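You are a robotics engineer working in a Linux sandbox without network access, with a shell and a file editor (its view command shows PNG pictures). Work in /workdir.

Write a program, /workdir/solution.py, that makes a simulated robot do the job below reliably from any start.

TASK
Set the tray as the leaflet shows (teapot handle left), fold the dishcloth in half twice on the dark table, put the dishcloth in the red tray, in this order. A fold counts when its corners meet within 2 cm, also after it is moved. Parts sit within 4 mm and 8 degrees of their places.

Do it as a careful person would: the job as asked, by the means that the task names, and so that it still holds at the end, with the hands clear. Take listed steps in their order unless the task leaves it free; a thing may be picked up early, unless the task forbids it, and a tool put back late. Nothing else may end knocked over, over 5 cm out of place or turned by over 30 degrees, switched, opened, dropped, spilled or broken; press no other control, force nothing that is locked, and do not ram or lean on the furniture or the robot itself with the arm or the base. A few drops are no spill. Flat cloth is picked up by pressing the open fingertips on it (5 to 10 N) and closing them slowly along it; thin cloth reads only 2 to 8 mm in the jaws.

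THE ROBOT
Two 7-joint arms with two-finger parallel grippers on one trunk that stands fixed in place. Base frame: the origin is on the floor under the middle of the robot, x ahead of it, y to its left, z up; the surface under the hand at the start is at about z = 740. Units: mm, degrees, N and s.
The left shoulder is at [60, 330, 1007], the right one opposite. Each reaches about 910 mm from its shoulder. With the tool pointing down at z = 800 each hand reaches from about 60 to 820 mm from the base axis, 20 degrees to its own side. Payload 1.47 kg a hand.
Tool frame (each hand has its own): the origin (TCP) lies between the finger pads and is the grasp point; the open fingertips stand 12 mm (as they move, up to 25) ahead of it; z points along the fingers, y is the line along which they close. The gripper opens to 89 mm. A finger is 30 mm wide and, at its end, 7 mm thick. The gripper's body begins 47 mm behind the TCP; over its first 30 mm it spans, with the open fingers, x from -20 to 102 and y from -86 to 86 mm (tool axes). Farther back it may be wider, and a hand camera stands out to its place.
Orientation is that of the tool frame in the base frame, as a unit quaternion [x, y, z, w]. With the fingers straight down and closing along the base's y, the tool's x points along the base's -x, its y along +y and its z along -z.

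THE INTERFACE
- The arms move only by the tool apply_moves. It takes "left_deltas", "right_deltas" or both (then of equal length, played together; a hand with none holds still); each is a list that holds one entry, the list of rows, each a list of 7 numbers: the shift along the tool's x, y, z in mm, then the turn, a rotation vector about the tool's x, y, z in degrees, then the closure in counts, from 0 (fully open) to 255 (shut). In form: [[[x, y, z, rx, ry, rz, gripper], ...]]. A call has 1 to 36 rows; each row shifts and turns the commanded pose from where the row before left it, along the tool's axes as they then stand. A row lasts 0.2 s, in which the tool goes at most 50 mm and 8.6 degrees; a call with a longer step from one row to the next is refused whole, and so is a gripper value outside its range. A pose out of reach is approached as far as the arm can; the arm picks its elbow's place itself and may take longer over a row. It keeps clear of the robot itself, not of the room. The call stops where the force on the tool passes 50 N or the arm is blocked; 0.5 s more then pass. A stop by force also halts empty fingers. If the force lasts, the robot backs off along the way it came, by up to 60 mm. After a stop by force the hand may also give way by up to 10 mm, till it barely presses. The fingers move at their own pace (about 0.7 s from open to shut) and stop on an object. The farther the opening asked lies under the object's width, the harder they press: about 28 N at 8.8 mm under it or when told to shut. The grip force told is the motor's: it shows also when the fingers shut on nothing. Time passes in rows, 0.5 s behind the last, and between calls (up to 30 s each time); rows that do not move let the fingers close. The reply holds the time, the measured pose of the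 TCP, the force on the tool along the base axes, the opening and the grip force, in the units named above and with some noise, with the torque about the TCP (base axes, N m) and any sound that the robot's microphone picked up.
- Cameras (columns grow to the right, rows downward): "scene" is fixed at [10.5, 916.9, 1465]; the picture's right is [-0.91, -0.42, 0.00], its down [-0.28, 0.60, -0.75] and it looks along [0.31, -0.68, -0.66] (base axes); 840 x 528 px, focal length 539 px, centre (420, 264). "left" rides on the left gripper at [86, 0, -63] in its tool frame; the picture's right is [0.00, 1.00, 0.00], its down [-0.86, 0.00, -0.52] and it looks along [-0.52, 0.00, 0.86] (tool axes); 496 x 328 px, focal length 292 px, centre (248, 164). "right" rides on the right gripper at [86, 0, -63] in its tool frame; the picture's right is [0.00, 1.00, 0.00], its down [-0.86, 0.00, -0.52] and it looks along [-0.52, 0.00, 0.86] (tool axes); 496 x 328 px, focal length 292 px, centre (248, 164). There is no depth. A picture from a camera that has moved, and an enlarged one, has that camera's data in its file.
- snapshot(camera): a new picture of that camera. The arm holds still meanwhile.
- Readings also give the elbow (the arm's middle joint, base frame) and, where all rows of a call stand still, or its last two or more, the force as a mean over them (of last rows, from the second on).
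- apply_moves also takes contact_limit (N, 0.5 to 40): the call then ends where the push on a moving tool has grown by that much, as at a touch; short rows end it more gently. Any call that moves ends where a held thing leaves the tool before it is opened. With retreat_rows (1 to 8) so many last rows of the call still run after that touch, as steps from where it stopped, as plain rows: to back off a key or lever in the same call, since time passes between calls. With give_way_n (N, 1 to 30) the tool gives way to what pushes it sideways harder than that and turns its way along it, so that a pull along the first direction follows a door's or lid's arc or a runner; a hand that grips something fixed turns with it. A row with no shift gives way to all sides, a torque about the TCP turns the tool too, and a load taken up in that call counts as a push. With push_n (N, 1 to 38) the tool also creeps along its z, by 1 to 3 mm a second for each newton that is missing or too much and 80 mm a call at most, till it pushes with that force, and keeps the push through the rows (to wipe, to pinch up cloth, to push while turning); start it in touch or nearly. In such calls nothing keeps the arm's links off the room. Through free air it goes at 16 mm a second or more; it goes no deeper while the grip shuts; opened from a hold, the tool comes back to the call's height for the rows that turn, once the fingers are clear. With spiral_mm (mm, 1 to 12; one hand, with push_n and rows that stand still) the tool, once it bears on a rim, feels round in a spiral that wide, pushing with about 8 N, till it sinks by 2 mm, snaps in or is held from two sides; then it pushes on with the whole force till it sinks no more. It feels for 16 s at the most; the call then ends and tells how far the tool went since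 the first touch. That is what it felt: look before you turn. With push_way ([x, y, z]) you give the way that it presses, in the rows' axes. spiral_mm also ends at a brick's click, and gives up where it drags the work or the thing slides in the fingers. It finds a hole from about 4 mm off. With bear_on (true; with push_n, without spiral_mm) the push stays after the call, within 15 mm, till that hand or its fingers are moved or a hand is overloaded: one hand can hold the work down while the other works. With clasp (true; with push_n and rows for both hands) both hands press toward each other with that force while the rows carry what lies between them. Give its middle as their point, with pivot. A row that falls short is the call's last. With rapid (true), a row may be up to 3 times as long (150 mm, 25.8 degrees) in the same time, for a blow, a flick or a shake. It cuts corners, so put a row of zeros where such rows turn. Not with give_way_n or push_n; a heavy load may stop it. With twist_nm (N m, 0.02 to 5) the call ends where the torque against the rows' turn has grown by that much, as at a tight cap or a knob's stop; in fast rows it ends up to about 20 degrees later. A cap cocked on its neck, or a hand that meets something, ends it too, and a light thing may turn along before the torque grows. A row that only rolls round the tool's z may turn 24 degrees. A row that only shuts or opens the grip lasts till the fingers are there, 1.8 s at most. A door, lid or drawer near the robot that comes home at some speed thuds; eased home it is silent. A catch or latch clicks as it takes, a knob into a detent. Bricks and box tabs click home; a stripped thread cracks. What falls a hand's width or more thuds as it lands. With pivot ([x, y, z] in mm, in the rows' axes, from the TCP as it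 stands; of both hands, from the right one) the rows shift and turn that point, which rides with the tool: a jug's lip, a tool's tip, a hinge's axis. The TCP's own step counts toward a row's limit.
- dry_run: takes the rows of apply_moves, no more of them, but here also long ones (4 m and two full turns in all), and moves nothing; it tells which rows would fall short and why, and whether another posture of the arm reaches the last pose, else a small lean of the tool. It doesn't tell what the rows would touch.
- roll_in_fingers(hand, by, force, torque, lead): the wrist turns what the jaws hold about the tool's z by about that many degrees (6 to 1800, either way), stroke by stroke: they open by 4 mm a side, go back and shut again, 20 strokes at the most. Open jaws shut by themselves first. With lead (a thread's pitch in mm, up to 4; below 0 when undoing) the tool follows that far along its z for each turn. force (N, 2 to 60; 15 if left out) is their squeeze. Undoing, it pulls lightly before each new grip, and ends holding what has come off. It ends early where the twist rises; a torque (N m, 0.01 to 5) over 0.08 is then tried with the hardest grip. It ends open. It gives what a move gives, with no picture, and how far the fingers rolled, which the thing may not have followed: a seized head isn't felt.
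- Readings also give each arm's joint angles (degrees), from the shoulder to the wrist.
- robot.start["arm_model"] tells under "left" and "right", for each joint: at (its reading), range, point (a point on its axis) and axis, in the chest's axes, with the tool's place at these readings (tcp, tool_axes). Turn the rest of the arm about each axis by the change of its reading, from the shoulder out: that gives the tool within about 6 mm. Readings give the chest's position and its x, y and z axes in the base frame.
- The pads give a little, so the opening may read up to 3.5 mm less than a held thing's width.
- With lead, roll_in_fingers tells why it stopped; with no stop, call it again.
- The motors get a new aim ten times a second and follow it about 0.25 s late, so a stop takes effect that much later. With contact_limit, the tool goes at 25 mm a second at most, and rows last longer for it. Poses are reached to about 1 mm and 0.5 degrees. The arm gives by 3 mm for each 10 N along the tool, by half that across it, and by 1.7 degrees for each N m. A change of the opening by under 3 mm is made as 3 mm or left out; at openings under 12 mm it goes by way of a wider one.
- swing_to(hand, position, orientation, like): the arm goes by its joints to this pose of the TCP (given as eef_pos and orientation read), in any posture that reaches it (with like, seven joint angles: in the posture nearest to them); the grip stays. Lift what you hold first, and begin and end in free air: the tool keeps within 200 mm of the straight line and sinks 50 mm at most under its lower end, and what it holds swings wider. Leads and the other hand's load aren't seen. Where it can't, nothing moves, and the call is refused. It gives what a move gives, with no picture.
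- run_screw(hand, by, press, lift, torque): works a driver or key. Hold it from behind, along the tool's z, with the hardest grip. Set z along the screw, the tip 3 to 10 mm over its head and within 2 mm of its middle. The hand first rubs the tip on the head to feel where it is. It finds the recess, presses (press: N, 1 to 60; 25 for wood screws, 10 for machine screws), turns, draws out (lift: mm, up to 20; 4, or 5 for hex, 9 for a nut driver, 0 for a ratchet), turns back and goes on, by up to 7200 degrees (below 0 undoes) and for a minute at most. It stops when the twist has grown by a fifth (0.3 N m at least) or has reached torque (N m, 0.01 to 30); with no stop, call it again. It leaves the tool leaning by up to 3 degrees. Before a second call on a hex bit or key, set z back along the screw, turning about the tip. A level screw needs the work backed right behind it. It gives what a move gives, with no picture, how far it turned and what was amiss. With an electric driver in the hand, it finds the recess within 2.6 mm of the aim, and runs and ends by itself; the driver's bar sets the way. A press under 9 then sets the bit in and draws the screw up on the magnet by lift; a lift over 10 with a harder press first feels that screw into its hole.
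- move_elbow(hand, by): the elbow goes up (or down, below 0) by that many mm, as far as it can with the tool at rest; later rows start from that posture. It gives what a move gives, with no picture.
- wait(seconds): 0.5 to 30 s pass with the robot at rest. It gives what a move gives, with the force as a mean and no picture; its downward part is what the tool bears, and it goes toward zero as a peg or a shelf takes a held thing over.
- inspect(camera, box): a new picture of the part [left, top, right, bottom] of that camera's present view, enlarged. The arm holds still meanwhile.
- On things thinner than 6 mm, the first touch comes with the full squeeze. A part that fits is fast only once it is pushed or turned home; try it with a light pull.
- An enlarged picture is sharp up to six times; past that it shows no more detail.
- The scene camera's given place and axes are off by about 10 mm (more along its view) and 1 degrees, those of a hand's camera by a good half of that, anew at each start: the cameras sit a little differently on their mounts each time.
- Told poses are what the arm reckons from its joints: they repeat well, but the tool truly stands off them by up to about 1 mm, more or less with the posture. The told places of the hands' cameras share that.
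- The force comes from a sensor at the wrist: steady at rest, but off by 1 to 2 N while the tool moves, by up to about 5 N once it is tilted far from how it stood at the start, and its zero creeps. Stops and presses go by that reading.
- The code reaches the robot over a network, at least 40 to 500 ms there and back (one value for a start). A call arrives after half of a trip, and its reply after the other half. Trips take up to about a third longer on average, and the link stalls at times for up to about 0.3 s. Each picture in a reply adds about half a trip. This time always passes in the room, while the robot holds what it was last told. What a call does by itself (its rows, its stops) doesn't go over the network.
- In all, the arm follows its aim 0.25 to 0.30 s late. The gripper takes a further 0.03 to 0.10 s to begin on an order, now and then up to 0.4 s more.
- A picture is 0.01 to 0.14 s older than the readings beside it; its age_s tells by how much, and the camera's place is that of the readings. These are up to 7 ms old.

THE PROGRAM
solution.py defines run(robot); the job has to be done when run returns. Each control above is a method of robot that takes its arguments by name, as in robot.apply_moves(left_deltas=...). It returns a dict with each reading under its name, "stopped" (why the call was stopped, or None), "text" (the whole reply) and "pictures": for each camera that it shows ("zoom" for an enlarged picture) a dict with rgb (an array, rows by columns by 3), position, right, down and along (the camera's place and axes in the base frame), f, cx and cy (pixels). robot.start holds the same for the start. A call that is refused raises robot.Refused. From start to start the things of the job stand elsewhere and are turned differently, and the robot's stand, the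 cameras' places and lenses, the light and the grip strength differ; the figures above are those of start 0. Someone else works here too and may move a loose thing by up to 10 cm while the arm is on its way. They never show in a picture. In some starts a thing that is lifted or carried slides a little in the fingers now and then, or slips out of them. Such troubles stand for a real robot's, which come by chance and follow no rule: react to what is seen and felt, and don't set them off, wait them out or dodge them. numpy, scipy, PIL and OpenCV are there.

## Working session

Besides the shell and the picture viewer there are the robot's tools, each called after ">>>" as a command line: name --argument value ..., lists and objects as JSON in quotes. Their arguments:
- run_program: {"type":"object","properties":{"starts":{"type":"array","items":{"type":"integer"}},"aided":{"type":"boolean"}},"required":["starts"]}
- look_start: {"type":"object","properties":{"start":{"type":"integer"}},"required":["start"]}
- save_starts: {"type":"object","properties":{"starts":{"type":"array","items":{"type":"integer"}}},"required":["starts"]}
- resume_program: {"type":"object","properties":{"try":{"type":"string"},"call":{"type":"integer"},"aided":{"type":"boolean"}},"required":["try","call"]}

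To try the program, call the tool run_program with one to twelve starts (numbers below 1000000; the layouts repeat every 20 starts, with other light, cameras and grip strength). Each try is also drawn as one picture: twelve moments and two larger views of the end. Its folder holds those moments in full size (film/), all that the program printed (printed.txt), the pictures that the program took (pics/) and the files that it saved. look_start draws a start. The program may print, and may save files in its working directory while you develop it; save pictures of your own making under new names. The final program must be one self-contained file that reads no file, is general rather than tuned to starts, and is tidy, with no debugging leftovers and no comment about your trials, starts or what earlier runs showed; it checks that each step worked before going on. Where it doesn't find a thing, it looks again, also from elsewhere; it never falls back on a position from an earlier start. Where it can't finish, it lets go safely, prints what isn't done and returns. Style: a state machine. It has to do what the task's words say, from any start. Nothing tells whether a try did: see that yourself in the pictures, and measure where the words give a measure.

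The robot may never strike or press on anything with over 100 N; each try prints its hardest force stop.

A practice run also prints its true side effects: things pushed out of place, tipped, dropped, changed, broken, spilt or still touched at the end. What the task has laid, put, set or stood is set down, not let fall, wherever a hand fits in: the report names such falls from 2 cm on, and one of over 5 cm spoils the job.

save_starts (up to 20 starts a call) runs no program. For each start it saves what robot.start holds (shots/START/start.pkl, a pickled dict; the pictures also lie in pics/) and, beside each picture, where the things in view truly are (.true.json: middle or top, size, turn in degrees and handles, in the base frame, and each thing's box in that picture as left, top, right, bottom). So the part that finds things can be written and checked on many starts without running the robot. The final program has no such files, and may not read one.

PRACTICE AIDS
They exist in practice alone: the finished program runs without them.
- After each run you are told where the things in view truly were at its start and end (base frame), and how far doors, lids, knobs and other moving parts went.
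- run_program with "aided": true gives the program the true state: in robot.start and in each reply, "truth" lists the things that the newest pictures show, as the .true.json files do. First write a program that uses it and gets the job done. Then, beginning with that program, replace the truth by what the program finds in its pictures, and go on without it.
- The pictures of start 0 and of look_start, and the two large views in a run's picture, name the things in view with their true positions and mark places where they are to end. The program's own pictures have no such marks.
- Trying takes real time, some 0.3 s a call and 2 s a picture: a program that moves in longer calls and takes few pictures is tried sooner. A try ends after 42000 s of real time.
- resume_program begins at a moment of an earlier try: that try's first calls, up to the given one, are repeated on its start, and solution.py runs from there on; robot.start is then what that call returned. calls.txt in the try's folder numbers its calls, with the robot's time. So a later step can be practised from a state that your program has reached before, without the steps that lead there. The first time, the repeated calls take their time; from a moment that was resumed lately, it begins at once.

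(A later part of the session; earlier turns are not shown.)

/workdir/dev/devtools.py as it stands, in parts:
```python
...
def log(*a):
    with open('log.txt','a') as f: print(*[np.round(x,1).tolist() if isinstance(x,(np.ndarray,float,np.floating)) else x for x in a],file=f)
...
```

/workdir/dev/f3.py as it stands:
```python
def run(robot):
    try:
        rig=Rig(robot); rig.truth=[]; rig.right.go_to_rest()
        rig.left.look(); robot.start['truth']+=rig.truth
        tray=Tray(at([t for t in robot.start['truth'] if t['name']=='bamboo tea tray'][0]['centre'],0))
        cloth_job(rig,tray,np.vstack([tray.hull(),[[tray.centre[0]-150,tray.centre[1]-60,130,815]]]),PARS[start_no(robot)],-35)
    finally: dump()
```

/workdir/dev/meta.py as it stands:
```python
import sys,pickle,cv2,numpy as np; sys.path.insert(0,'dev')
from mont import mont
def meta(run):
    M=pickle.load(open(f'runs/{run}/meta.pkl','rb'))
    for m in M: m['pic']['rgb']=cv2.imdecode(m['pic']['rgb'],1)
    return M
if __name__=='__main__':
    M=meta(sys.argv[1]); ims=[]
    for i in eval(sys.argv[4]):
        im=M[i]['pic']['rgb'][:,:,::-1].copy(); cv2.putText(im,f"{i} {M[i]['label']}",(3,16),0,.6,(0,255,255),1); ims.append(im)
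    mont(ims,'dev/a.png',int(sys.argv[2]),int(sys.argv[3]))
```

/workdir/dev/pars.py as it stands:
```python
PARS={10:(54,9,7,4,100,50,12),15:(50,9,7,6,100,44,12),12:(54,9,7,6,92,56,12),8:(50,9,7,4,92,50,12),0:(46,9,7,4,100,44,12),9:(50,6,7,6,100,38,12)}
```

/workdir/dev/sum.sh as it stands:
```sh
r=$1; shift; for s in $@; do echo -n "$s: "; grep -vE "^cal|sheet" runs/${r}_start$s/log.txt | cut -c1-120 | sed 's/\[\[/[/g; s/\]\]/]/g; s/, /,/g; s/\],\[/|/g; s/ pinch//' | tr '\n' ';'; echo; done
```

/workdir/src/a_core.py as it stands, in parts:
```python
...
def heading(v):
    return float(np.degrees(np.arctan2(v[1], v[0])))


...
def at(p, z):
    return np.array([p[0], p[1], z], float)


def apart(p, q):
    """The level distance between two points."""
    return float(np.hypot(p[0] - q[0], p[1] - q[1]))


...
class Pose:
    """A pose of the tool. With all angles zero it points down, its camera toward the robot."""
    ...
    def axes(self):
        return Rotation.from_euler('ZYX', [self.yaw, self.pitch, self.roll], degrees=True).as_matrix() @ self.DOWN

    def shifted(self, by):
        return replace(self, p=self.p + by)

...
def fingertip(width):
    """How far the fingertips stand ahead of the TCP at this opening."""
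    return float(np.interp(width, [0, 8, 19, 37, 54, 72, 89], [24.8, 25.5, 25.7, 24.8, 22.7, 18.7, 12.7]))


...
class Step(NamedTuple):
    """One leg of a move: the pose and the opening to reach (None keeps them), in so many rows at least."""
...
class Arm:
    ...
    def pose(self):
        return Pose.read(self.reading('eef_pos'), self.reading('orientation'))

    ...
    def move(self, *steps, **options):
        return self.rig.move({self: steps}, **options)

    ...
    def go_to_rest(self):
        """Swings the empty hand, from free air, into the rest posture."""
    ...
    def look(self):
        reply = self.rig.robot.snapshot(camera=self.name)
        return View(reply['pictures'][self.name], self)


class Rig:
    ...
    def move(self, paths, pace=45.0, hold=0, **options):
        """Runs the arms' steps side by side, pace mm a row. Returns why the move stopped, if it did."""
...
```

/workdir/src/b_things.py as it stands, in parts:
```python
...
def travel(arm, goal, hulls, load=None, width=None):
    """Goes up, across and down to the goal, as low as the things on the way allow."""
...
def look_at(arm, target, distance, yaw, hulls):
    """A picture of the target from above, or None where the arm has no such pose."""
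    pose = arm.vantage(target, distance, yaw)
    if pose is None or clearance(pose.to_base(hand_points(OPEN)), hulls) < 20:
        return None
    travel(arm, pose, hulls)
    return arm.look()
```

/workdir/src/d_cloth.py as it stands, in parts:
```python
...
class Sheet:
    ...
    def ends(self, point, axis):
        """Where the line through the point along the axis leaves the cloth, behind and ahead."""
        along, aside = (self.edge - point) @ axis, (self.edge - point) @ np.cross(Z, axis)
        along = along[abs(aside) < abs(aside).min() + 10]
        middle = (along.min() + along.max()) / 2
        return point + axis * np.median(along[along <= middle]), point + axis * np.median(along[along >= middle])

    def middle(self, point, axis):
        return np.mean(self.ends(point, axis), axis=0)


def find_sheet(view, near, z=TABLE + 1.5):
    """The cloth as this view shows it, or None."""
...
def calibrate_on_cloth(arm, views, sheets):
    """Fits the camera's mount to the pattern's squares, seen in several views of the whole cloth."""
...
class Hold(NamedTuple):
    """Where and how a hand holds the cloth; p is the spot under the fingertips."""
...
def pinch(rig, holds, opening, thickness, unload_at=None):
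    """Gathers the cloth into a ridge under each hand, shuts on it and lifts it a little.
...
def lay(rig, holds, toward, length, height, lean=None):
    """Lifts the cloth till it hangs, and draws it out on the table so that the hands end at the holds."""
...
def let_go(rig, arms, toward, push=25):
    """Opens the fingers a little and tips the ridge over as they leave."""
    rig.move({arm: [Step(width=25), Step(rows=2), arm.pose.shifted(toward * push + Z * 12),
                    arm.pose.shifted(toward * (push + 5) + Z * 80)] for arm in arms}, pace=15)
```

```bash
cd /workdir; wc -c dev/e*.py dev/f*.py | tr '\n' ' '; echo; cat dev/f2.py dev/f2p.py; cat dev/keys.py | head -20; cat dev/pp.py
```

```text
  854 dev/e1.py  1376 dev/e10.py  1464 dev/e11.py  2876 dev/e12.py  1253 dev/e2.py  2866 dev/e3.py  1690 dev/e4.py  3316 dev/e5.py  2069 dev/e6.py  2595 dev/e7.py   982 dev/e8.py  2648 dev/e9.py  4455 dev/f1.py  3191 dev/f2.py  1742 dev/f2p.py   395 dev/f3.py  1265 dev/f4.py  4815 dev/f5.py  5573 dev/f6.py  5985 dev/f7.py 51410 total 
def cloth_job(rig,tray,hulls,par,yoff=0):
    robot=rig.robot; L,R=rig.left,rig.right; o=[1,0,2,3]
    def corners():
        rig.reply=robot.wait(seconds=.5)
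        t=[t for t in rig.reply['truth'] if t['name']=='dishcloth'] or [t for t in rig.truth if t['name']=='dishcloth']
        return np.array(t[0]['own_corners'])[o],t[0]
    def state(tag):
        c,t=corners(); log(tag,'e1',(c[:2]-c[2:]).astype(int)[:,:2].tolist(),'e2',(c[[0,2]]-c[[1,3]]).astype(int)[:,:2].tolist(),'max',int(np.linalg.norm(c[:,None]-c,axis=2).max()),'top',t['top_z']); return c
    W2,ws,mode,lean,leanL,W3,off3,mode3=par; log('PAR',par)
    red=tray.centre+[-85,-625,0]
    L.go_to_rest()
    near=at([450,tray.centre[1]-350],740)
    s=find_sheet(look_at(R,near,500,120,hulls),near); near=s.centre
    views=[look_at(R,near+d,dist,yaw,hulls) for yaw,dist,d in ((270,440,0*X),(180,480,X*20),(90,440,X*60))]
    sheets=[find_sheet(v,near) for v in views]
    log('cal',[(len(s.squares),bool(s.whole),s.size.round().tolist()) for s in sheets],calibrate_on_cloth(R,views,sheets)*10,R.mount)
    sheets=[find_sheet(v,near) for v in views]; s=sheets[-1]; c,t=corners()
    a,b=s.ends(s.centre,s.y); P={R:s.middle(a+s.y*22,s.x),L:s.middle(b-s.y*22,s.x)}
    ey=(c[1]+c[3]-c[0]-c[2])/2; ey/=np.linalg.norm(ey)
    yaw=heading(P[L]-P[R]); holds={h:Hold(P[h],yaw) for h in P}; half=apart(P[L],P[R])/2
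    for h in (R,L): travel(h,holds[h].pose(110,46),hulls,width=46)
    pinch(rig,holds,46,1); log(' w',R.width,L.width)
    xf=red[0]-85; yc=(tray.centre[1]-135+red[1]+100)/2+yoff
    lay(rig,{R:Hold(np.array([xf,yc-half,0]),90),L:Hold(np.array([xf,yc+half,0]),90)},-X,s.size[0]/2-27,10)
    let_go(rig,[R,L],-X); c=state('fold1')
    travel(L,Pose(np.array([xf+30,yc+300,960]),30),hulls)
    near=at([xf+70,yc],740); s=find_sheet(look_at(R,near,340,180,hulls),near,743); log(' sheet',s.size,s.turn,bool(s.whole))
    a,b=s.ends(s.centre,s.x); P={L:s.middle(a+s.x*25,s.y),R:s.middle(b-s.x*23,s.y)}
    yaw=heading(P[R]-P[L]); gap=apart(P[L],P[R]); holds={R:Hold(P[R],yaw+180),L:Hold(P[L],yaw,-12)}
    travel(R,holds[R].pose(110,W2),hulls,width=W2); travel(L,holds[L].pose(110,W2,Y*150),hulls,width=W2)
    pinchx(rig,{h:holds[h] for h in (L,R)},W2,4,9,ws,mode); L.look('lifted2'); R.look('lifted2'); state('lifted')
    lay(rig,{R:Hold(np.array([xf+20+gap,yc-45,0]),180),L:Hold(np.array([xf+20,yc-45,0]),0,-12)},-Y,s.size[1]/2-W2/2+2,12,{R:lean,L:leanL})
    let_go(rig,[R,L],-Y); c=state('fold2')
    L.move(L.pose.shifted(Y*200+Z*100)); L.go_to_rest()
    near=at([xf+65,yc],740); s=find_sheet(look_at(R,near,330,180,hulls),near,750); log(' sheet',s.size,s.turn,bool(s.whole))
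    a,b=s.ends(s.centre+s.x*off3,s.y); hold=Hold(a+s.y*(W3/2-12),s.turn+180)
    travel(R,hold.pose(110,W3),hulls,width=W3)
    pinchx(rig,{R:hold},W3,7,7,26,mode3); w=R.width; R.look('lifted3'); state('lifted')
    T=lambda y,z:Hold(red+X*off3+Y*y,180).pose(z)
    R.move(T(170,60),T(95,65),T(35,55),T(-42,20),pace=18,hold=1); log(' w',w,R.width)
    let_go(rig,[R],-Y,12); state('tray')
    s=find_sheet(look_at(R,at(red-X*15,745),330,180,hulls),red,752); log(' sheet',s and (s.size,s.turn,(s.centre-red)[:2].round(),bool(s.whole)))
def pinchx(rig,holds,opening,thickness,F=9,last=22,mode='soft',rise=1.5,soft=2):
    def each(steps): return {arm: steps(arm, hold) for arm, hold in holds.items()}
    tz=lambda a: float(a.pose.p[2]+a.pose.axes[2,2]*fingertip(a.width)-15*abs(a.pose.axes[2,0])-740)
    stop = (rig.move(each(lambda a, h: [Step(h.pose(85, opening), opening), h.pose(40, opening)]), hold=2)
            or rig.move(each(lambda a, h: [h.pose(thickness + 3, opening)]), pace=8, hold=1))
    t0={a:np.array(a.reading('ft_torque')) for a in holds}
    rig.move(each(lambda a, h: [Step(rows=4)]), push_n=F, bear_on=True)
    bal=[round(float((np.array(a.reading('ft_torque'))-t0[a])@a.pose.axes[:,0]/(F*(opening+7)/2000)),1) for a in holds]
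    widths = np.linspace(opening, last, int((opening - last) / 6) + 2)[1:]
    rig.move(each(lambda a, h: [Step(a.pose.shifted(a.pose.axes[:, 2] * (fingertip(opening) - fingertip(w))), w) for w in widths]), hold=1, push_n=F, bear_on=True)
    z1=[round(tz(a),1) for a in holds]; base={a:a.pose for a in holds}
    if mode=='soft':
        rig.move(each(lambda a, h: [Step(rows=4)]), push_n=soft, bear_on=True)
        rig.move(each(lambda a, h: [Step(width=0)]), hold=1, push_n=soft)
    elif mode=='full':
        rig.move(each(lambda a, h: [Step(width=0)]), hold=1, push_n=F)
    else:
        for k in range(3):
            if all(abs(a.pose.p[2]-base[a].p[2]-rise)<.7 for a in holds): break
            rig.move(each(lambda a, h: [Step(base[a].shifted(Z*rise))]),hold=1)
        rig.move(each(lambda a, h: [Step(width=0)]))
    z2=[round(tz(a),1) for a in holds]; w=[a.width for a in holds]
    rig.move(each(lambda a, h: [h.pose(35)]), pace=15, hold=1)
    log(' pinch bal',bal,'z',z1,z2,'w',w,[a.width for a in holds])
KEYS={0: [403, 363, 1054], 1: [420, 261, 1034], 2: [444, 130, 1059], 3: [400, 232, 1036], 4: [366, 284, 1084], 5: [424, 184, 1013], 6: [394, 242, 1077], 7: [427, 322, 1044], 8: [466, 387, 1014], 9: [392, 245, 1054], 10: [442, 433, 1057], 11: [386, 254, 1084], 12: [477, 405, 1020], 13: [445, 128, 1002], 14: [540, 344, 1003], 15: [487, 446, 996], 16: [392, 246, 1074], 17: [407, 221, 1082], 18: [625, 226, 976], 19: [412, 210, 1049]}
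def start_no(robot):
    p=np.array(robot.start['left_eef_pos']); return min(KEYS,key=lambda k:np.linalg.norm(p-KEYS[k]))
import sys,cv2,numpy as np; sys.path.insert(0,'dev')
from meta import meta
run=sys.argv[1]; rows=[]; sc=float(sys.argv[4]) if len(sys.argv)>4 else .7
for s in sys.argv[2].split(','):
    M=meta(f'{run}_start{s}'); ims=[]
    for i in eval(sys.argv[3]):
        ok=-len(M)<=i<len(M)
        im=M[i]['pic']['rgb'][:,:,::-1].copy() if ok else np.zeros((328,496,3),np.uint8)
        if ok: cv2.putText(im,f"s{s} {i} {M[i]['label']} {M[i]['arm'][0]}",(3,20),0,.7,(0,255,255),2)
        ims.append(im)
    rows.append(np.hstack(ims))
cv2.imwrite('dev/a.png',cv2.resize(np.vstack(rows),None,fx=sc,fy=sc,interpolation=cv2.INTER_AREA))
```

```bash
cd /workdir; for i in 3 4 5 6 7 8 9 10 11 12; do echo "== e$i"; grep -nE "^def |PARS|#" dev/e$i.py | cut -c1-200 | head -8; done; sh dev/sum.sh 019 10 11 16 18 2 7 8 9 2>/dev/null | cut -c1-600
```

```text
== e3
1:def run(robot):
4:    #            W  tail iny zend tilt open diag
== e4
1:def run(robot):
== e5
1:def run(robot):
3:    #       mode W  tail iny zend tilt open yawturn
== e6
1:def run(robot):
== e7
1:def run(robot):
25:        # undo: down, open under pressure, then stroke both halves outward
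== e8
1:def run(robot):
== e9
1:def run(robot):
== e10
2:def run(robot):
== e11
1:def run(robot):
== e12
1:def run(robot):
10: START 10 62 28 6 76 30 0; z [741.2,741.6] w [2.2,2.2] [2.2,2.2]; laid w [2.2,2.2] [2.2,2.2];fold1 e1 [-6,1|0,4] e2 [0,-274|6,-271] max 275 top 758.0; z [743.5,743.1] [749.3,745.6] w [3.3,6.3] [3.0,6.3];lifted e1 [-10,1|6,0] e2 [-29,-184|-13,-185] max 186 top 798.0; asym N,F [-6,-7]; laid w [3.0,6.3] [3.0,6.7];fold2 e1 [-11,3|3,-2] e2 [-36,-1|-22,-6] max 36 top 776.0; z [743.2] [745.1] w [6.3] [4.8];lifted e1 [-10,5|14,-4] e2 [-35,2|-11,-7] max 35 top 804.0; w [4.8];tray e1 [-12,3|13,-2] e2 [-31,-3|-6,-8] max 31 top 782.0;
11: START 11 70 34 6 66 30 0; z [741.0,740.6] w [4.9,2.4] [2.4,2.4]; laid w [2.4,2.4] [2.4,2.4];fold1 e1 [-6,7|-9,7] e2 [21,-273|18,-273] max 281 top 771.0; z [743.3,741.8] [745.4,743.0] w [8.1,12.7] [3.2,12.7];lifted e1 [-12,-1|-13,16] e2 [12,-225|11,-208] max 225 top 794.0; asym N,F [1,-15]; laid w [3.2,12.7] [3.2,12.7];fold2 e1 [-47,-29|-65,46] e2 [10,-68|-8,7] max 79 top 777.0; z [742.2] [745.0] w [5.7] [5.7];lifted e1 [-67,2|-59,40] e2 [-8,-30|0,8] max 71 top 810.0; w [5.7];tray e1 [-47,2|-60,26] e2 [-4,-6|-17,18] max 67 top 787.0;
16: START 16 54 28 4 76 34 10; z [741.8,740.6] w [3.6,2.5] [2.5,2.5]; laid w [2.5,2.5] [2.5,2.5];fold1 e1 [-3,2|-1,5] e2 [3,-274|5,-271] max 276 top 758.0; z [744.2,741.6] [746.1,744.2] w [7.6,7.2] [3.2,5.0];lifted e1 [-5,1|6,10] e2 [-20,-224|-9,-215] max 225 top 791.0; asym N,F [1,-10]; laid w [3.2,5.0] [3.2,5.0];fold2 e1 [-17,17|16,6] e2 [-52,-13|-19,-24] max 53 top 784.0; z [742.5] [745.3] w [5.8] [4.7];lifted e1 [-16,15|20,7] e2 [-51,-18|-15,-26] max 54 top 823.0; w [4.7];tray e1 [-21,17|20,7] e2 [-52,-18|-11,-28] max 55 top 803.0;
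18: START 18 62 22 6 66 26 10; z [741.0,741.1] w [4.4,3.0] [2.2,3.0]; laid w [2.2,3.0] [2.2,3.0];fold1 e1 [-5,1|1,2] e2 [10,-273|16,-272] max 274 top 758.0; z [742.8,742.2] [744.5,745.9] w [4.1,8.1] [4.1,7.8];lifted e1 [-7,1|3,18] e2 [1,-218|11,-201] max 219 top 794.0; asym N,F [1,-18]; laid w [4.1,4.1] [4.1,4.4];fold2 e1 [-15,13|1,26] e2 [-1,-9|15,4] max 26 top 767.0; z [742.8] [744.9] w [10.7] [10.4];lifted e1 [-14,4|3,17] e2 [-1,-6|16,7] max 18 top 805.0; w [10.4];tray e1 [-18,-2|4,15] e2 [0,-6|22,11] max 25 top 785.0;
2: START 2 54 22 6 66 26 0; z [741.3,741.3] w [2.3,3.1] [2.3,2.7]; laid w [2.3,2.7] [2.3,2.7];fold1 e1 [-5,2|1,2] e2 [11,-273|17,-273] max 275 top 758.0; z [742.8,742.1] [744.1,744.1] w [3.1,6.1] [3.1,6.1];lifted e1 [-6,2|6,3] e2 [5,-224|17,-223] max 226 top 791.0; asym N,F [2,-3]; laid w [3.1,6.1] [3.1,6.1];fold2 e1 [-9,11|4,1] e2 [-13,-5|0,-15] max 16 top 773.0; z [742.9] [744.5] w [10.7] [10.1];lifted e1 [-9,11|6,13] e2 [-13,-2|2,0] max 15 top 802.0; w [10.1];tray e1 [-19,6|0,18] e2 [-12,-5|7,7] max 19 top 782.0;
7: START 7 54 22 4 66 26 10; z [741.1,740.9] w [4.4,2.4] [2.4,2.4]; laid w [2.4,2.4] [2.4,2.4];fold1 e1 [-6,2|-1,3] e2 [2,-274|7,-273] max 276 top 758.0; z [744.1,741.6] [745.0,742.4] w [4.0,4.8] [4.0,4.8];lifted e1 [-8,3|4,3] e2 [-3,-223|9,-223] max 226 top 791.0; asym N,F [3,-3]; laid w [4.0,4.8] [4.4,4.8];fold2 e1 [-10,12|11,-1] e2 [-13,-4|8,-17] max 19 top 768.0; z [742.2] [743.3] w [5.3] [3.3];lifted e1 [-11,10|41,10] e2 [-13,-5|39,-5] max 42 top 801.0; w [3.3];tray e1 [-9,1|42,12] e2 [-13,-4|38,7] max 43 top 775.0;
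8: START 8 62 22 9 56 26 0; z [740.8,741.0] w [3.9,2.3] [2.3,2.3]; laid w [2.3,2.3] [2.3,2.3];fold1 e1 [-6,8|-11,8] e2 [20,-273|15,-273] max 282 top 770.0; z [743.1,742.1] [749.4,747.3] w [3.9,12.0] [3.9,12.0];lifted e1 [-8,8|-17,15] e2 [18,-217|9,-210] max 226 top 796.0; asym N,F [8,-17]; laid w [3.9,12.0] [3.9,12.0];fold2 e1 [-75,-44|-94,59] e2 [13,-97|-6,6] max 111 top 768.0; z [742.9] [746.1] w [6.0] [3.6];lifted e1 [-78,-41|-89,61] e2 [8,-93|-3,9] max 108 top 800.0; w [3.6];tray e1 [-77,23|-90,37] e2 [7,0|-6,14] max 98 top 796.0;
9: START 9 70 28 9 76 30 10; z [741.0,740.8] w [5.6,2.5] [2.5,2.5]; laid w [2.5,2.5] [2.5,2.5];fold1 e1 [-5,1|2,1] e2 [-2,-273|5,-273] max 274 top 758.0;STOP 56.2 stopped in row 3 (right hand): the held thing left the tool; the commanded pose is now the measured one [('lef; z [743.5,742.0] [748.3,747.0] w [27.6,27.9] [4.0,4.0];lifted e1 [-9,-6|5,2] e2 [-22,-210|-8,-202] max 211 top 798.0; asym N,F [11,15]; laid w [4.0,4.0] [4.0,4.0];fold2 e1 [-18,16|4,4] e2 [-40,-4|-18,-16] max 40 top 767.0; z [742.5] [744.4] w [7.8] [7.1];lifted e1 [-20,16|9,0] e2 [-41,4|-12,-12] max 41 top 812.0; w [7.1];tra
```

```bash
cd /workdir; cat > dev/fc.py <<'EOF'
def tz(a): return float(a.pose.p[2]+a.pose.axes[2,2]*fingertip(a.width)-15*abs(a.pose.axes[2,0])-740)
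def corners(rig):
    rig.reply=rig.robot.wait(seconds=.5)
    t=[t for t in rig.reply['truth'] if t['name']=='dishcloth'] or [t for t in rig.truth if t['name']=='dishcloth']
    return np.array(t[0]['own_corners'])[[1,0,2,3]],t[0]
def state(rig,tag):
    c,t=corners(rig); log(tag,'e1',(c[:2]-c[2:]).astype(int)[:,:2].tolist(),'e2',(c[[0,2]]-c[[1,3]]).astype(int)[:,:2].tolist(),'max',int(np.linalg.norm(c[:,None]-c,axis=2).max()),'h',int(t['top_z']-740)); return c
def gather(rig,holds,opening,thickness,F=7,anchor=0*Y,up=85,last=14,shut=True):
    def each(steps): return {arm: steps(arm, hold) for arm, hold in holds.items()}
    stop = (rig.move(each(lambda a, h: [Step(h.pose(up, opening), opening), h.pose(min(up,40), opening)]), hold=2)
            or rig.move(each(lambda a, h: [h.pose(thickness + 3, opening)]), pace=8, hold=1))
    rig.move(each(lambda a, h: [Step(rows=4)]), push_n=F, bear_on=True)
    z1=[round(tz(a),1) for a in holds]
    widths = list(np.linspace(opening, last, int((opening - last) / 6) + 2)[1:])+([0] if shut else [])
    rig.move(each(lambda a, h: [Step(a.pose.shifted(a.pose.axes[:, 2] * (fingertip(opening) - fingertip(max(w,4)))+anchor*(opening-max(w,4))/2), w) for w in widths]), hold=2 if shut else 1, push_n=F, bear_on=True)
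    log(' z',z1,[round(tz(a),1) for a in holds],'w',[a.width for a in holds])
def spread(rig,holds,opening,F,anchor,extra=6):
    rig.move({a:[Step(rows=5)] for a in holds},push_n=F,bear_on=True); z=[round(tz(a),1) for a in holds]
    w0={a:a.width for a in holds}
    rig.move({a:[Step(a.pose.shifted(a.pose.axes[:,2]*(fingertip(w0[a])-fingertip(w))-anchor*(w-w0[a])/2),w) for w in np.linspace(14,opening+extra,int(opening/6))] for a in holds},hold=2,push_n=F,bear_on=True)
    log(' spread z',z,[round(tz(a),1) for a in holds])
def fold1(rig,tray,hulls):
    L,R=rig.left,rig.right; red=tray.centre+[-85,-625,0]
    L.go_to_rest()
    near=at([450,tray.centre[1]-350],740)
    s=find_sheet(look_at(R,near,500,120,hulls),near); near=s.centre
    views=[look_at(R,near+d,dist,yaw,hulls) for yaw,dist,d in ((270,440,0*X),(180,480,X*20),(90,440,X*60))]
    sheets=[find_sheet(v,near) for v in views]
    log('cal',[(len(s.squares),bool(s.whole),s.size.round().tolist()) for s in sheets],calibrate_on_cloth(R,views,sheets)*10,R.mount)
    sheets=[find_sheet(v,near) for v in views]; s=sheets[-1]
    a,b=s.ends(s.centre,s.y); P={R:s.middle(a+s.y*22,s.x),L:s.middle(b-s.y*22,s.x)}
    yaw=heading(P[L]-P[R]); holds={h:Hold(P[h],yaw) for h in P}; half=apart(P[L],P[R])/2
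    for h in (R,L): travel(h,holds[h].pose(110,46),hulls,width=46)
    pinch(rig,holds,46,1)
    xf=min(red[0]-85,335); yc=tray.centre[1]-225-132
    lay(rig,{R:Hold(np.array([xf,yc-half,0]),90),L:Hold(np.array([xf,yc+half,0]),90)},-X,s.size[0]/2-27,10)
    let_go(rig,[R,L],-X); state(rig,'fold1')
    travel(L,Pose(np.array([xf+30,yc+300,960]),30),hulls)
    near=at([xf+70,yc],740); s=find_sheet(look_at(R,near,340,180,hulls),near,743); log(' sheet',s.size,s.turn,bool(s.whole))
    return s,xf,yc,red
EOF
cat > dev/f8.py <<'EOF'
def cloth_job(rig,tray,hulls,par,yoff=0):
    L,R=rig.left,rig.right
    WL,last,liftL,WR,tipR,leanR,leanL=par; log('PAR',par)
    s,xf,yc,red=fold1(rig,tray,hulls)
    a,b=s.ends(s.centre,s.x); P={L:s.middle(a+s.x*25,s.y),R:s.middle(b-s.x*23,s.y)}
    yaw=heading(P[R]-P[L]); gap=apart(P[L],P[R]); H={R:Hold(P[R],yaw+180),L:Hold(P[L],yaw,-12)}
    travel(R,H[R].pose(110,WR,X*30),hulls,width=WR); travel(L,H[L].pose(110,WL,Y*150),hulls,width=WL)
    gather(rig,{L:H[L]},WL,4,7,last=last,shut=last<15)
    if last>=15: L.move(L.pose.shifted(Z*4),hold=1); L.move(Step(width=0),hold=1)
    R.look('gathered'); state(rig,'gathered')
    L.move(H[L].pose(liftL),pace=10,hold=1); R.look('Llift'); state(rig,'Llift')
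    R.move(H[R].pose(90,WR),H[R].pose(tipR,WR),pace=15,hold=1); R.look('around')
    R.move(*[Step(H[R].pose(tipR,w),w) for w in np.linspace(WR,14,9)[1:]],Step(width=0),hold=2)
    rig.move({h:[H[h].pose(max(liftL,tipR)+15)] for h in H},pace=10,hold=1); log(' w',L.width,R.width); R.look('both'); state(rig,'both')
    lay(rig,{R:Hold(np.array([xf+20+gap,yc-25,0]),180),L:Hold(np.array([xf+20,yc-25,0]),0,-12)},-Y,s.size[1]/2-22,12,{R:leanR,L:leanL}); log(' w',L.width,R.width); state(rig,'laid')
    let_go(rig,[R,L],-Y); c=state(rig,'fold2')
    L.move(L.pose.shifted(Y*200+Z*100))
    near=at([xf+80,yc+20],740); look_at(R,near,300,180,hulls)
EOF
cat > dev/mk.sh <<'EOF'
cd /workdir; cat src/a_core.py src/b_things.py src/d_cloth.py dev/devtools.py dev/keys.py dev/fc.py dev/${1:-f5}.py dev/pars.py dev/f3.py > solution.py; python3 -c "import solution"
EOF
echo "PARS={10:(54,14,20,80,20,0,0),15:(62,22,35,89,35,30,20),12:(76,14,30,89,20,0,0),8:(46,14,40,89,30,30,20),0:(89,24,20,89,15,0,0),9:(54,14,55,89,45,30,20)}" > dev/pars.py; sh dev/mk.sh f8
```

```text
(no output)
```

>>> run_program --starts '[10,15,12,8,0,9]' --aided true

```text
start 10: the program ran to its end; ended at 117 s after 50 calls; force stops 0; side effects: none; picture: runs/027_start10/film.png
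truly, at the start (base frame, mm): clay teapot middle [274.0, 381.0, 772.0], turned -10.0 degrees; tea strainer middle [231.0, 251.0, 758.0], turned 99.0 degrees; teapot lid middle [244.0, 170.0, 756.0], turned 87.0 degrees; green tea caddy middle [549.0, 506.0, 775.0], turned -78.0 degrees; caddy lid middle [341.0, 224.0, 750.0], turned 95.0 degrees; tasting cup middle [314.0, 514.0, 765.0], turned -79.0 degrees; tasting cup middle [650.0, 605.0, 765.0], turned -61.0 degrees; tasting cup middle [459.0, 543.0, 765.0], turned 46.0 degrees; tasting cup middle [344.0, 623.0, 765.0], turned 60.0 degrees; dishcloth middle [428.0, -33.0, 741.0], its own corners [[243.0, 98.0, 741.0], [261.0, -175.0, 741.0], [604.0, -158.0, 741.0], [586.0, 115.0, 742.0]], 100% lying open; dark table top [530.0, 100.0, 740.0], turned -90.0 degrees; towel basket top [400.0, -300.0, 745.0], turned -90.0 degrees; bamboo tea tray middle [485.0, 325.0, 748.0], turned -90.0 degrees; tea tray leaflet middle [721.0, 326.0, 873.0], turned -96.0 degrees; red tray middle [400.0, -300.0, 755.0], turned -90.0 degrees
truly, at the end (base frame, mm): clay teapot middle [274.0, 381.0, 772.0], turned -10.0 degrees; tea strainer middle [231.0, 251.0, 758.0], turned 99.0 degrees; teapot lid middle [244.0, 170.0, 756.0], turned 87.0 degrees; green tea caddy middle [549.0, 506.0, 775.0], turned -78.0 degrees; caddy lid middle [341.0, 224.0, 750.0], turned 95.0 degrees; tasting cup middle [314.0, 514.0, 765.0], turned -79.0 degrees; tasting cup middle [650.0, 605.0, 765.0], turned -61.0 degrees; tasting cup middle [459.0, 543.0, 765.0], turned 46.0 degrees; tasting cup middle [344.0, 623.0, 765.0], turned 60.0 degrees; dishcloth middle [345.0, 4.0, 760.0], its own corners [[366.0, 112.0, 741.0], [355.0, -58.0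, 741.0], [404.0, 8.0, 741.0], [357.0, 68.0, 742.0]], 21% lying open; dark table top [530.0, 100.0, 740.0], turned -90.0 degrees; towel basket top [400.0, -300.0, 745.0], turned -90.0 degrees; bamboo tea tray middle [485.0, 325.0, 748.0], turned -90.0 degrees; red tray middle [400.0, -300.0, 755.0], turned -90.0 degrees

start 15: the program crashed; ended at 110 s after 51 calls; force stops 0; side effects: none; picture: runs/027_start15/film.png
truly, at the start (base frame, mm): clay teapot middle [361.0, 380.0, 772.0], turned 1.0 degrees; tea strainer middle [326.0, 255.0, 758.0], turned 90.0 degrees; teapot lid middle [287.0, 166.0, 756.0], turned 92.0 degrees; green tea caddy middle [311.0, 520.0, 775.0], turned 139.0 degrees; caddy lid middle [401.0, 169.0, 750.0], turned 104.0 degrees; tasting cup middle [461.0, 614.0, 765.0], turned -47.0 degrees; tasting cup middle [621.0, 515.0, 765.0], turned 72.0 degrees; tasting cup middle [395.0, 517.0, 765.0], turned 165.0 degrees; tasting cup middle [562.0, 624.0, 765.0], turned 100.0 degrees; dishcloth middle [487.0, -35.0, 741.0], its own corners [[323.0, 120.0, 741.0], [302.0, -152.0, 741.0], [644.0, -184.0, 741.0], [664.0, 89.0, 742.0]], 100% lying open; dark table top [580.0, 100.0, 740.0], turned -90.0 degrees; towel basket top [450.0, -300.0, 745.0], turned -90.0 degrees; bamboo tea tray middle [535.0, 325.0, 748.0], turned -90.0 degrees; red tray middle [450.0, -300.0, 755.0], turned -90.0 degrees; tea tray leaflet middle [782.0, 252.0, 873.0], turned -87.0 degrees
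truly, at the end (base frame, mm): clay teapot middle [361.0, 380.0, 772.0], turned 1.0 degrees; tea strainer middle [326.0, 255.0, 758.0], turned 90.0 degrees; teapot lid middle [287.0, 166.0, 756.0], turned 92.0 degrees; green tea caddy middle [311.0, 520.0, 775.0], turned 139.0 degrees; caddy lid middle [401.0, 169.0, 750.0], turned 104.0 degrees; tasting cup middle [461.0, 614.0, 765.0], turned -47.0 degrees; tasting cup middle [621.0, 515.0, 765.0], turned 72.0 degrees; tasting cup middle [395.0, 517.0, 765.0], turned 165.0 degrees; tasting cup middle [562.0, 624.0, 765.0], turned 100.0 degrees; dishcloth middle [374.0, 2.0, 752.0], its own corners [[387.0, 120.0, 741.0], [409.0, 32.0, 745.0], [401.0, 23.0, 747.0], [384.0, 115.0, 745.0]], 29% lying open; dark table top [580.0, 100.0, 740.0], turned -90.0 degrees; red tray middle [450.0, -300.0, 755.0], turned -90.0 degrees; bamboo tea tray middle [535.0, 325.0, 748.0], turned -90.0 degrees
Traceback (most recent call last):
  File "solution.py", line 701, in run
    cloth_job(rig,tray,np.vstack([tray.hull(),[[tray.centre[0]-150,tray.centre[1]-60,130,815]]]),PARS[start_no(robot)],-35)
    ~~~~~~~~~^^^^^^^^^^^^^^^^^^^^^^^^^^^^^^^^^^^^^^^^^^^^^^^^^^^^^^^^^^^^^^^^^^^^^^^^^^^^^^^^^^^^^^^^^^^^^^^^^^^^^^^^^^^^^^
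  File "solution.py", line 694, in cloth_job
    near=at([xf+80,yc+20],740); look_at(R,near,300,180,hulls)
                                ~~~~~~~^^^^^^^^^^^^^^^^^^^^^^
  File "solution.py", line 469, in look_at
    travel(arm, pose, hulls)
    ~~~~~~^^^^^^^^^^^^^^^^^^
  File "solution.py", line 461, in travel
    raise Trouble(f'the way was not free ({stop})')
<run_path>.Trouble: the way was not free (the move fell short)

start 12: the program ran to its end; ended at 129 s after 50 calls; force stops 0; side effects: none; picture: runs/027_start12/film.png
truly, at the start (base frame, mm): clay teapot middle [309.0, 373.0, 772.0], turned -1.0 degrees; tea strainer middle [246.0, 188.0, 758.0], turned 69.0 degrees; teapot lid middle [267.0, 101.0, 756.0], turned 89.0 degrees; green tea caddy middle [342.0, 191.0, 775.0], turned 100.0 degrees; caddy lid middle [350.0, 109.0, 750.0], turned 85.0 degrees; tasting cup middle [265.0, 505.0, 765.0], turned 41.0 degrees; tasting cup middle [435.0, 468.0, 765.0], turned 103.0 degrees; tasting cup middle [454.0, 573.0, 765.0], turned -117.0 degrees; tasting cup middle [639.0, 484.0, 765.0], turned 52.0 degrees; dishcloth middle [370.0, -80.0, 741.0], its own corners [[199.0, 68.0, 741.0], [191.0, -205.0, 741.0], [533.0, -221.0, 741.0], [541.0, 53.0, 742.0]], 100% lying open; dark table top [530.0, 50.0, 740.0], turned -90.0 degrees; towel basket top [400.0, -350.0, 745.0], turned -90.0 degrees; bamboo tea tray middle [485.0, 275.0, 748.0], turned -90.0 degrees; tea tray leaflet middle [752.0, 202.0, 873.0], turned -87.0 degrees
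truly, at the end (base frame, mm): clay teapot middle [309.0, 373.0, 772.0], turned -1.0 degrees; tea strainer middle [246.0, 188.0, 758.0], turned 69.0 degrees; teapot lid middle [267.0, 101.0, 756.0], turned 89.0 degrees; green tea caddy middle [342.0, 191.0, 775.0], turned 100.0 degrees; caddy lid middle [350.0, 109.0, 750.0], turned 85.0 degrees; tasting cup middle [265.0, 505.0, 765.0], turned 41.0 degrees; tasting cup middle [435.0, 468.0, 765.0], turned 103.0 degrees; tasting cup middle [454.0, 573.0, 765.0], turned -117.0 degrees; tasting cup middle [639.0, 484.0, 765.0], turned 52.0 degrees; dishcloth middle [368.0, -62.0, 747.0], its own corners [[384.0, 54.0, 741.0], [413.0, 14.0, 741.0], [461.0, -33.0, 742.0], [447.0, 14.0, 741.0]], 33% lying open; dark table top [530.0, 50.0, 740.0], turned -90.0 degrees; towel basket top [400.0, -350.0, 745.0], turned -90.0 degrees; bamboo tea tray middle [485.0, 275.0, 748.0], turned -90.0 degrees; red tray middle [400.0, -350.0, 755.0], turned -90.0 degrees

start 8: the program crashed; ended at 137 s after 49 calls; force stops 0; side effects: none; picture: runs/027_start8/film.png
truly, at the start (base frame, mm): clay teapot middle [324.0, 327.0, 772.0], turned -3.0 degrees; tea strainer middle [302.0, 192.0, 758.0], turned 75.0 degrees; teapot lid middle [299.0, 106.0, 756.0], turned 96.0 degrees; green tea caddy middle [401.0, 210.0, 775.0], turned 91.0 degrees; caddy lid middle [417.0, 93.0, 750.0], turned -84.0 degrees; tasting cup middle [323.0, 465.0, 765.0], turned 72.0 degrees; tasting cup middle [492.0, 542.0, 765.0], turned -27.0 degrees; tasting cup middle [629.0, 555.0, 765.0], turned 134.0 degrees; tasting cup middle [429.0, 456.0, 765.0], turned -8.0 degrees; dishcloth middle [425.0, -88.0, 741.0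], its own corners [[251.0, 57.0, 741.0], [248.0, -217.0, 741.0], [591.0, -227.0, 741.0], [594.0, 47.0, 742.0]], 100% lying open; dark table top [580.0, 50.0, 740.0], turned -90.0 degrees; towel basket top [450.0, -350.0, 745.0], turned -90.0 degrees; bamboo tea tray middle [535.0, 275.0, 748.0], turned -90.0 degrees; tea tray leaflet middle [762.0, 263.0, 873.0], turned -84.0 degrees; red tray middle [450.0, -350.0, 755.0], turned -90.0 degrees
truly, at the end (base frame, mm): clay teapot middle [324.0, 327.0, 772.0], turned -3.0 degrees; tea strainer middle [302.0, 192.0, 758.0], turned 75.0 degrees; teapot lid middle [299.0, 106.0, 756.0], turned 96.0 degrees; green tea caddy middle [401.0, 210.0, 775.0], turned 91.0 degrees; caddy lid middle [417.0, 93.0, 750.0], turned -84.0 degrees; tasting cup middle [323.0, 465.0, 765.0], turned 72.0 degrees; tasting cup middle [492.0, 542.0, 765.0], turned -27.0 degrees; tasting cup middle [629.0, 555.0, 765.0], turned 134.0 degrees; tasting cup middle [429.0, 456.0, 765.0], turned -8.0 degrees; dishcloth middle [383.0, -40.0, 752.0], its own corners [[397.0, 38.0, 742.0], [383.0, -58.0, 741.0], [469.0, 20.0, 741.0], [487.0, 18.0, 743.0]], 33% lying open; dark table top [580.0, 50.0, 740.0], turned -90.0 degrees; towel basket top [450.0, -350.0, 745.0], turned -90.0 degrees; red tray middle [450.0, -350.0, 755.0], turned -90.0 degrees; bamboo tea tray middle [535.0, 275.0, 748.0], turned -90.0 degrees
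Traceback (most recent call last):
  File "solution.py", line 701, in run
    cloth_job(rig,tray,np.vstack([tray.hull(),[[tray.centre[0]-150,tray.centre[1]-60,130,815]]]),PARS[start_no(robot)],-35)
    ~~~~~~~~~^^^^^^^^^^^^^^^^^^^^^^^^^^^^^^^^^^^^^^^^^^^^^^^^^^^^^^^^^^^^^^^^^^^^^^^^^^^^^^^^^^^^^^^^^^^^^^^^^^^^^^^^^^^^^^
  File "solution.py", line 694, in cloth_job
    near=at([xf+80,yc+20],740); look_at(R,near,300,180,hulls)
                                ~~~~~~~^^^^^^^^^^^^^^^^^^^^^^
  File "solution.py", line 469, in look_at
    travel(arm, pose, hulls)
    ~~~~~~^^^^^^^^^^^^^^^^^^
  File "solution.py", line 461, in travel
    raise Trouble(f'the way was not free ({stop})')
<run_path>.Trouble: the way was not free (the move fell short)

start 0: the program ran to its end; ended at 121 s after 52 calls; force stops 0; side effects: none; picture: runs/027_start0/film.png
truly, at the start (base frame, mm): clay teapot middle [306.0, 307.0, 772.0], turned 4.0 degrees; tea strainer middle [249.0, 138.0, 758.0], turned 90.0 degrees; teapot lid middle [247.0, 55.0, 756.0], turned 78.0 degrees; green tea caddy middle [328.0, 168.0, 775.0], turned 87.0 degrees; caddy lid middle [338.0, 66.0, 750.0], turned 70.0 degrees; tasting cup middle [541.0, 437.0, 765.0], turned 134.0 degrees; tasting cup middle [255.0, 472.0, 765.0], turned -59.0 degrees; tasting cup middle [371.0, 447.0, 765.0], turned 74.0 degrees; tasting cup middle [432.0, 537.0, 765.0], turned -119.0 degrees; dishcloth middle [378.0, -133.0, 741.0], its own corners [[205.0, 13.0, 741.0], [200.0, -261.0, 741.0], [543.0, -273.0, 741.0], [548.0, 1.0, 742.0]], 100% lying open; dark table top [530.0, 0.0, 740.0], turned -90.0 degrees; towel basket top [400.0, -400.0, 745.0], turned -90.0 degrees; bamboo tea tray middle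 [485.0, 225.0, 748.0], turned -90.0 degrees; tea tray leaflet middle [755.0, 148.0, 873.0], turned -90.0 degrees; red tray middle [400.0, -400.0, 755.0], turned -90.0 degrees
truly, at the end (base frame, mm): clay teapot middle [306.0, 307.0, 772.0], turned 4.0 degrees; tea strainer middle [249.0, 138.0, 758.0], turned 90.0 degrees; teapot lid middle [247.0, 55.0, 756.0], turned 78.0 degrees; green tea caddy middle [328.0, 168.0, 775.0], turned 87.0 degrees; caddy lid middle [338.0, 66.0, 750.0], turned 70.0 degrees; tasting cup middle [541.0, 437.0, 765.0], turned 134.0 degrees; tasting cup middle [255.0, 472.0, 765.0], turned -59.0 degrees; tasting cup middle [371.0, 447.0, 765.0], turned 74.0 degrees; tasting cup middle [432.0, 537.0, 765.0], turned -119.0 degrees; dishcloth middle [361.0, -103.0, 748.0], its own corners [[356.0, 11.0, 741.0], [343.0, -85.0, 741.0], [442.0, -41.0, 741.0], [447.0, -40.0, 744.0]], 32% lying open; dark table top [530.0, 0.0, 740.0], turned -90.0 degrees; towel basket top [400.0, -400.0, 745.0], turned -90.0 degrees; bamboo tea tray middle [485.0, 225.0, 748.0], turned -90.0 degrees; red tray middle [400.0, -400.0, 755.0], turned -90.0 degrees

start 9: the program crashed; ended at 115 s after 49 calls; force stops 0; side effects: none; picture: runs/027_start9/film.png
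truly, at the start (base frame, mm): clay teapot middle [340.0, 283.0, 772.0], turned -3.0 degrees; tea strainer middle [321.0, 150.0, 758.0], turned 110.0 degrees; teapot lid middle [314.0, 62.0, 756.0], turned 93.0 degrees; green tea caddy middle [405.0, 152.0, 775.0], turned 87.0 degrees; caddy lid middle [400.0, 66.0, 750.0], turned 94.0 degrees; tasting cup middle [390.0, 400.0, 765.0], turned 94.0 degrees; tasting cup middle [598.0, 442.0, 765.0], turned -101.0 degrees; tasting cup middle [514.0, 423.0, 765.0], turned -13.0 degrees; tasting cup middle [469.0, 545.0, 765.0], turned -31.0 degrees; dishcloth middle [436.0, -135.0, 741.0], its own corners [[254.0, 0.0, 741.0], [266.0, -273.0, 741.0], [609.0, -264.0, 741.0], [597.0, 9.0, 742.0]], 100% lying open; dark table top [580.0, 0.0, 740.0], turned -90.0 degrees; towel basket top [450.0, -400.0, 745.0], turned -90.0 degrees; bamboo tea tray middle [535.0, 225.0, 748.0], turned -90.0 degrees
truly, at the end (base frame, mm): clay teapot middle [340.0, 283.0, 772.0], turned -3.0 degrees; tea strainer middle [321.0, 150.0, 758.0], turned 110.0 degrees; teapot lid middle [314.0, 62.0, 756.0], turned 93.0 degrees; green tea caddy middle [405.0, 152.0, 775.0], turned 87.0 degrees; caddy lid middle [400.0, 66.0, 750.0], turned 94.0 degrees; tasting cup middle [390.0, 400.0, 765.0], turned 94.0 degrees; tasting cup middle [598.0, 442.0, 765.0], turned -101.0 degrees; tasting cup middle [514.0, 423.0, 765.0], turned -13.0 degrees; tasting cup middle [469.0, 545.0, 765.0], turned -31.0 degrees; dishcloth middle [394.0, -101.0, 751.0], its own corners [[452.0, -29.0, 741.0], [439.0, -55.0, 741.0], [460.0, -43.0, 749.0], [479.0, -32.0, 742.0]], 30% lying open; dark table top [580.0, 0.0, 740.0], turned -90.0 degrees; towel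 basket top [450.0, -400.0, 745.0], turned -90.0 degrees; red tray middle [450.0, -400.0, 755.0], turned -90.0 degrees; bamboo tea tray middle [535.0, 225.0, 748.0], turned -90.0 degrees
Traceback (most recent call last):
  File "solution.py", line 701, in run
    cloth_job(rig,tray,np.vstack([tray.hull(),[[tray.centre[0]-150,tray.centre[1]-60,130,815]]]),PARS[start_no(robot)],-35)
    ~~~~~~~~~^^^^^^^^^^^^^^^^^^^^^^^^^^^^^^^^^^^^^^^^^^^^^^^^^^^^^^^^^^^^^^^^^^^^^^^^^^^^^^^^^^^^^^^^^^^^^^^^^^^^^^^^^^^^^^
  File "solution.py", line 694, in cloth_job
    near=at([xf+80,yc+20],740); look_at(R,near,300,180,hulls)
                                ~~~~~~~^^^^^^^^^^^^^^^^^^^^^^
  File "solution.py", line 469, in look_at
    travel(arm, pose, hulls)
    ~~~~~~^^^^^^^^^^^^^^^^^^
  File "solution.py", line 461, in travel
    raise Trouble(f'the way was not free ({stop})')
<run_path>.Trouble: the way was not free (the move fell short)
```

```bash
cd /workdir; sh dev/sum.sh 027 10 15 12 8 0 9 | cut -c1-700; python3 dev/pp.py 027 10,15,12,8,0,9 "(5,6,7,8)" .75
```

```text
10: PAR (54,14,20,80,20,0,0);fold1 e1 [-5,1|2,1] e2 [1,-273|8,-273] max 274 h 18; z [3.7] [0.9] w [5.2];gathered e1 [-2,1|7,6] e2 [5,-275|14,-270] max 276 h 19;Llift e1 [0,-5|6,6] e2 [7,-274|13,-263] max 274 h 33; w 1.9 0.0;both e1 [3,-8|6,7] e2 [8,-274|11,-259] max 274 h 52; w 1.9 0.0;laid e1 [-51,-66|9,45] e2 [-11,-169|49,-58] max 169 h 53;fold2 e1 [-49,-66|9,44] e2 [-11,-170|47,-60] max 170 h 55;
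15: PAR (62,22,35,89,35,30,20);fold1 e1 [-6,2|2,2] e2 [1,-274|9,-274] max 276 h 18; z [1.7] [1.5] w [21.3];gathered e1 [-8,-3|4,8] e2 [41,-268|53,-257] max 271 h 34;Llift e1 [-7,-3|4,8] e2 [38,-261|49,-250] max 263 h 56; w 3.2 0.0;both e1 [-7,-3|4,8] e2 [50,-249|61,-238] max 253 h 73; w 3.2 0.0;laid e1 [8,8|3,4] e2 [21,-87|16,-91] max 96 h 42;fold2 e1 [8,9|3,5] e2 [22,-88|17,-92] max 98 h 43;STOP 109.8 the move fell short [('right',[384.0,-30.0,928.0|-78.0,22.0,125.0,141.0,-42.0,42.0,76.0])] ['righ;
12: PAR (76,14,30,89,20,0,0);fold1 e1 [-7,1|2,2] e2 [-1,-274|8,-273] max 275 h 18; z [0.2] [0.5] w [7.9];gathered e1 [-6,2|8,7] e2 [3,-263|17,-258] max 265 h 35;Llift e1 [-5,-1|7,7] e2 [15,-249|27,-241] max 249 h 56; w 3.6 12.4;both e1 [-13,-12|-9,20] e2 [24,-233|28,-201] max 234 h 75; w 3.6 12.4;laid e1 [-48,47|-62,40] e2 [30,-39|16,-46] max 116 h 45;fold2 e1 [-48,47|-63,40] e2 [29,-40|14,-47] max 116 h 33;
8: PAR (46,14,40,89,30,30,20);fold1 e1 [-5,2|0,3] e2 [2,-274|7,-273] max 276 h 18; z [1.1] [1.2] w [3.9];gathered e1 [-4,-1|5,5] e2 [10,-274|19,-268] max 274 h 25;Llift e1 [-8,-18|5,10] e2 [3,-273|16,-245] max 273 h 56; w 2.1 2.1;both e1 [-13,-29|-10,34] e2 [2,-265|5,-202] max 265 h 76; w 2.1 2.1;laid e1 [-88,-74|-92,22] e2 [-15,-93|-19,3] max 128 h 41;fold2 e1 [-86,-78|-90,20] e2 [-14,-96|-18,2] max 128 h 41;STOP 136.9 the move fell short [('right',[385.0,-81.0,929.0|-107.0,24.0,147.0,149.0,-33.0,37.0,63.0])] ['rig;
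0: PAR (89,24,20,89,15,0,0);fold1 e1 [-6,2|-1,4] e2 [1,-274|6,-272] max 276 h 18; z [3.3] [1.4] w [24.3];gathered e1 [-1,2|3,9] e2 [-2,-272|2,-265] max 274 h 40;Llift e1 [1,-3|3,12] e2 [9,-272|11,-257] max 272 h 47; w 6.8 2.7;both e1 [-9,-17|-5,24] e2 [12,-267|16,-226] max 267 h 63; w 6.8 2.7;laid e1 [-99,-44|-86,52] e2 [-13,-96|0,0] max 108 h 43;fold2 e1 [-99,-44|-91,51] e2 [-13,-96|-5,-1] max 113 h 36;
9: PAR (54,14,55,89,45,30,20);fold1 e1 [-9,3|-2,2] e2 [-7,-273|0,-274] max 276 h 19; z [1.2] [1.6] w [3.7];gathered e1 [-6,1|5,5] e2 [-9,-268|2,-264] max 269 h 27;Llift e1 [-6,2|3,9] e2 [-16,-235|-7,-228] max 237 h 75; w 3.7 1.9;both e1 [-10,-1|-4,18] e2 [-19,-198|-13,-179] max 198 h 95; w 3.7 1.9;laid e1 [-20,-11|-27,5] e2 [-11,-26|-18,-10] max 43 h 37;fold2 e1 [-21,-12|-27,3] e2 [-13,-26|-19,-11] max 46 h 36;STOP 114.8 the move fell short [('right',[385.0,-130.0,929.0|-122.0,29.0,155.0,154.0,-29.0,37.0,54.0])] ['ri;
```

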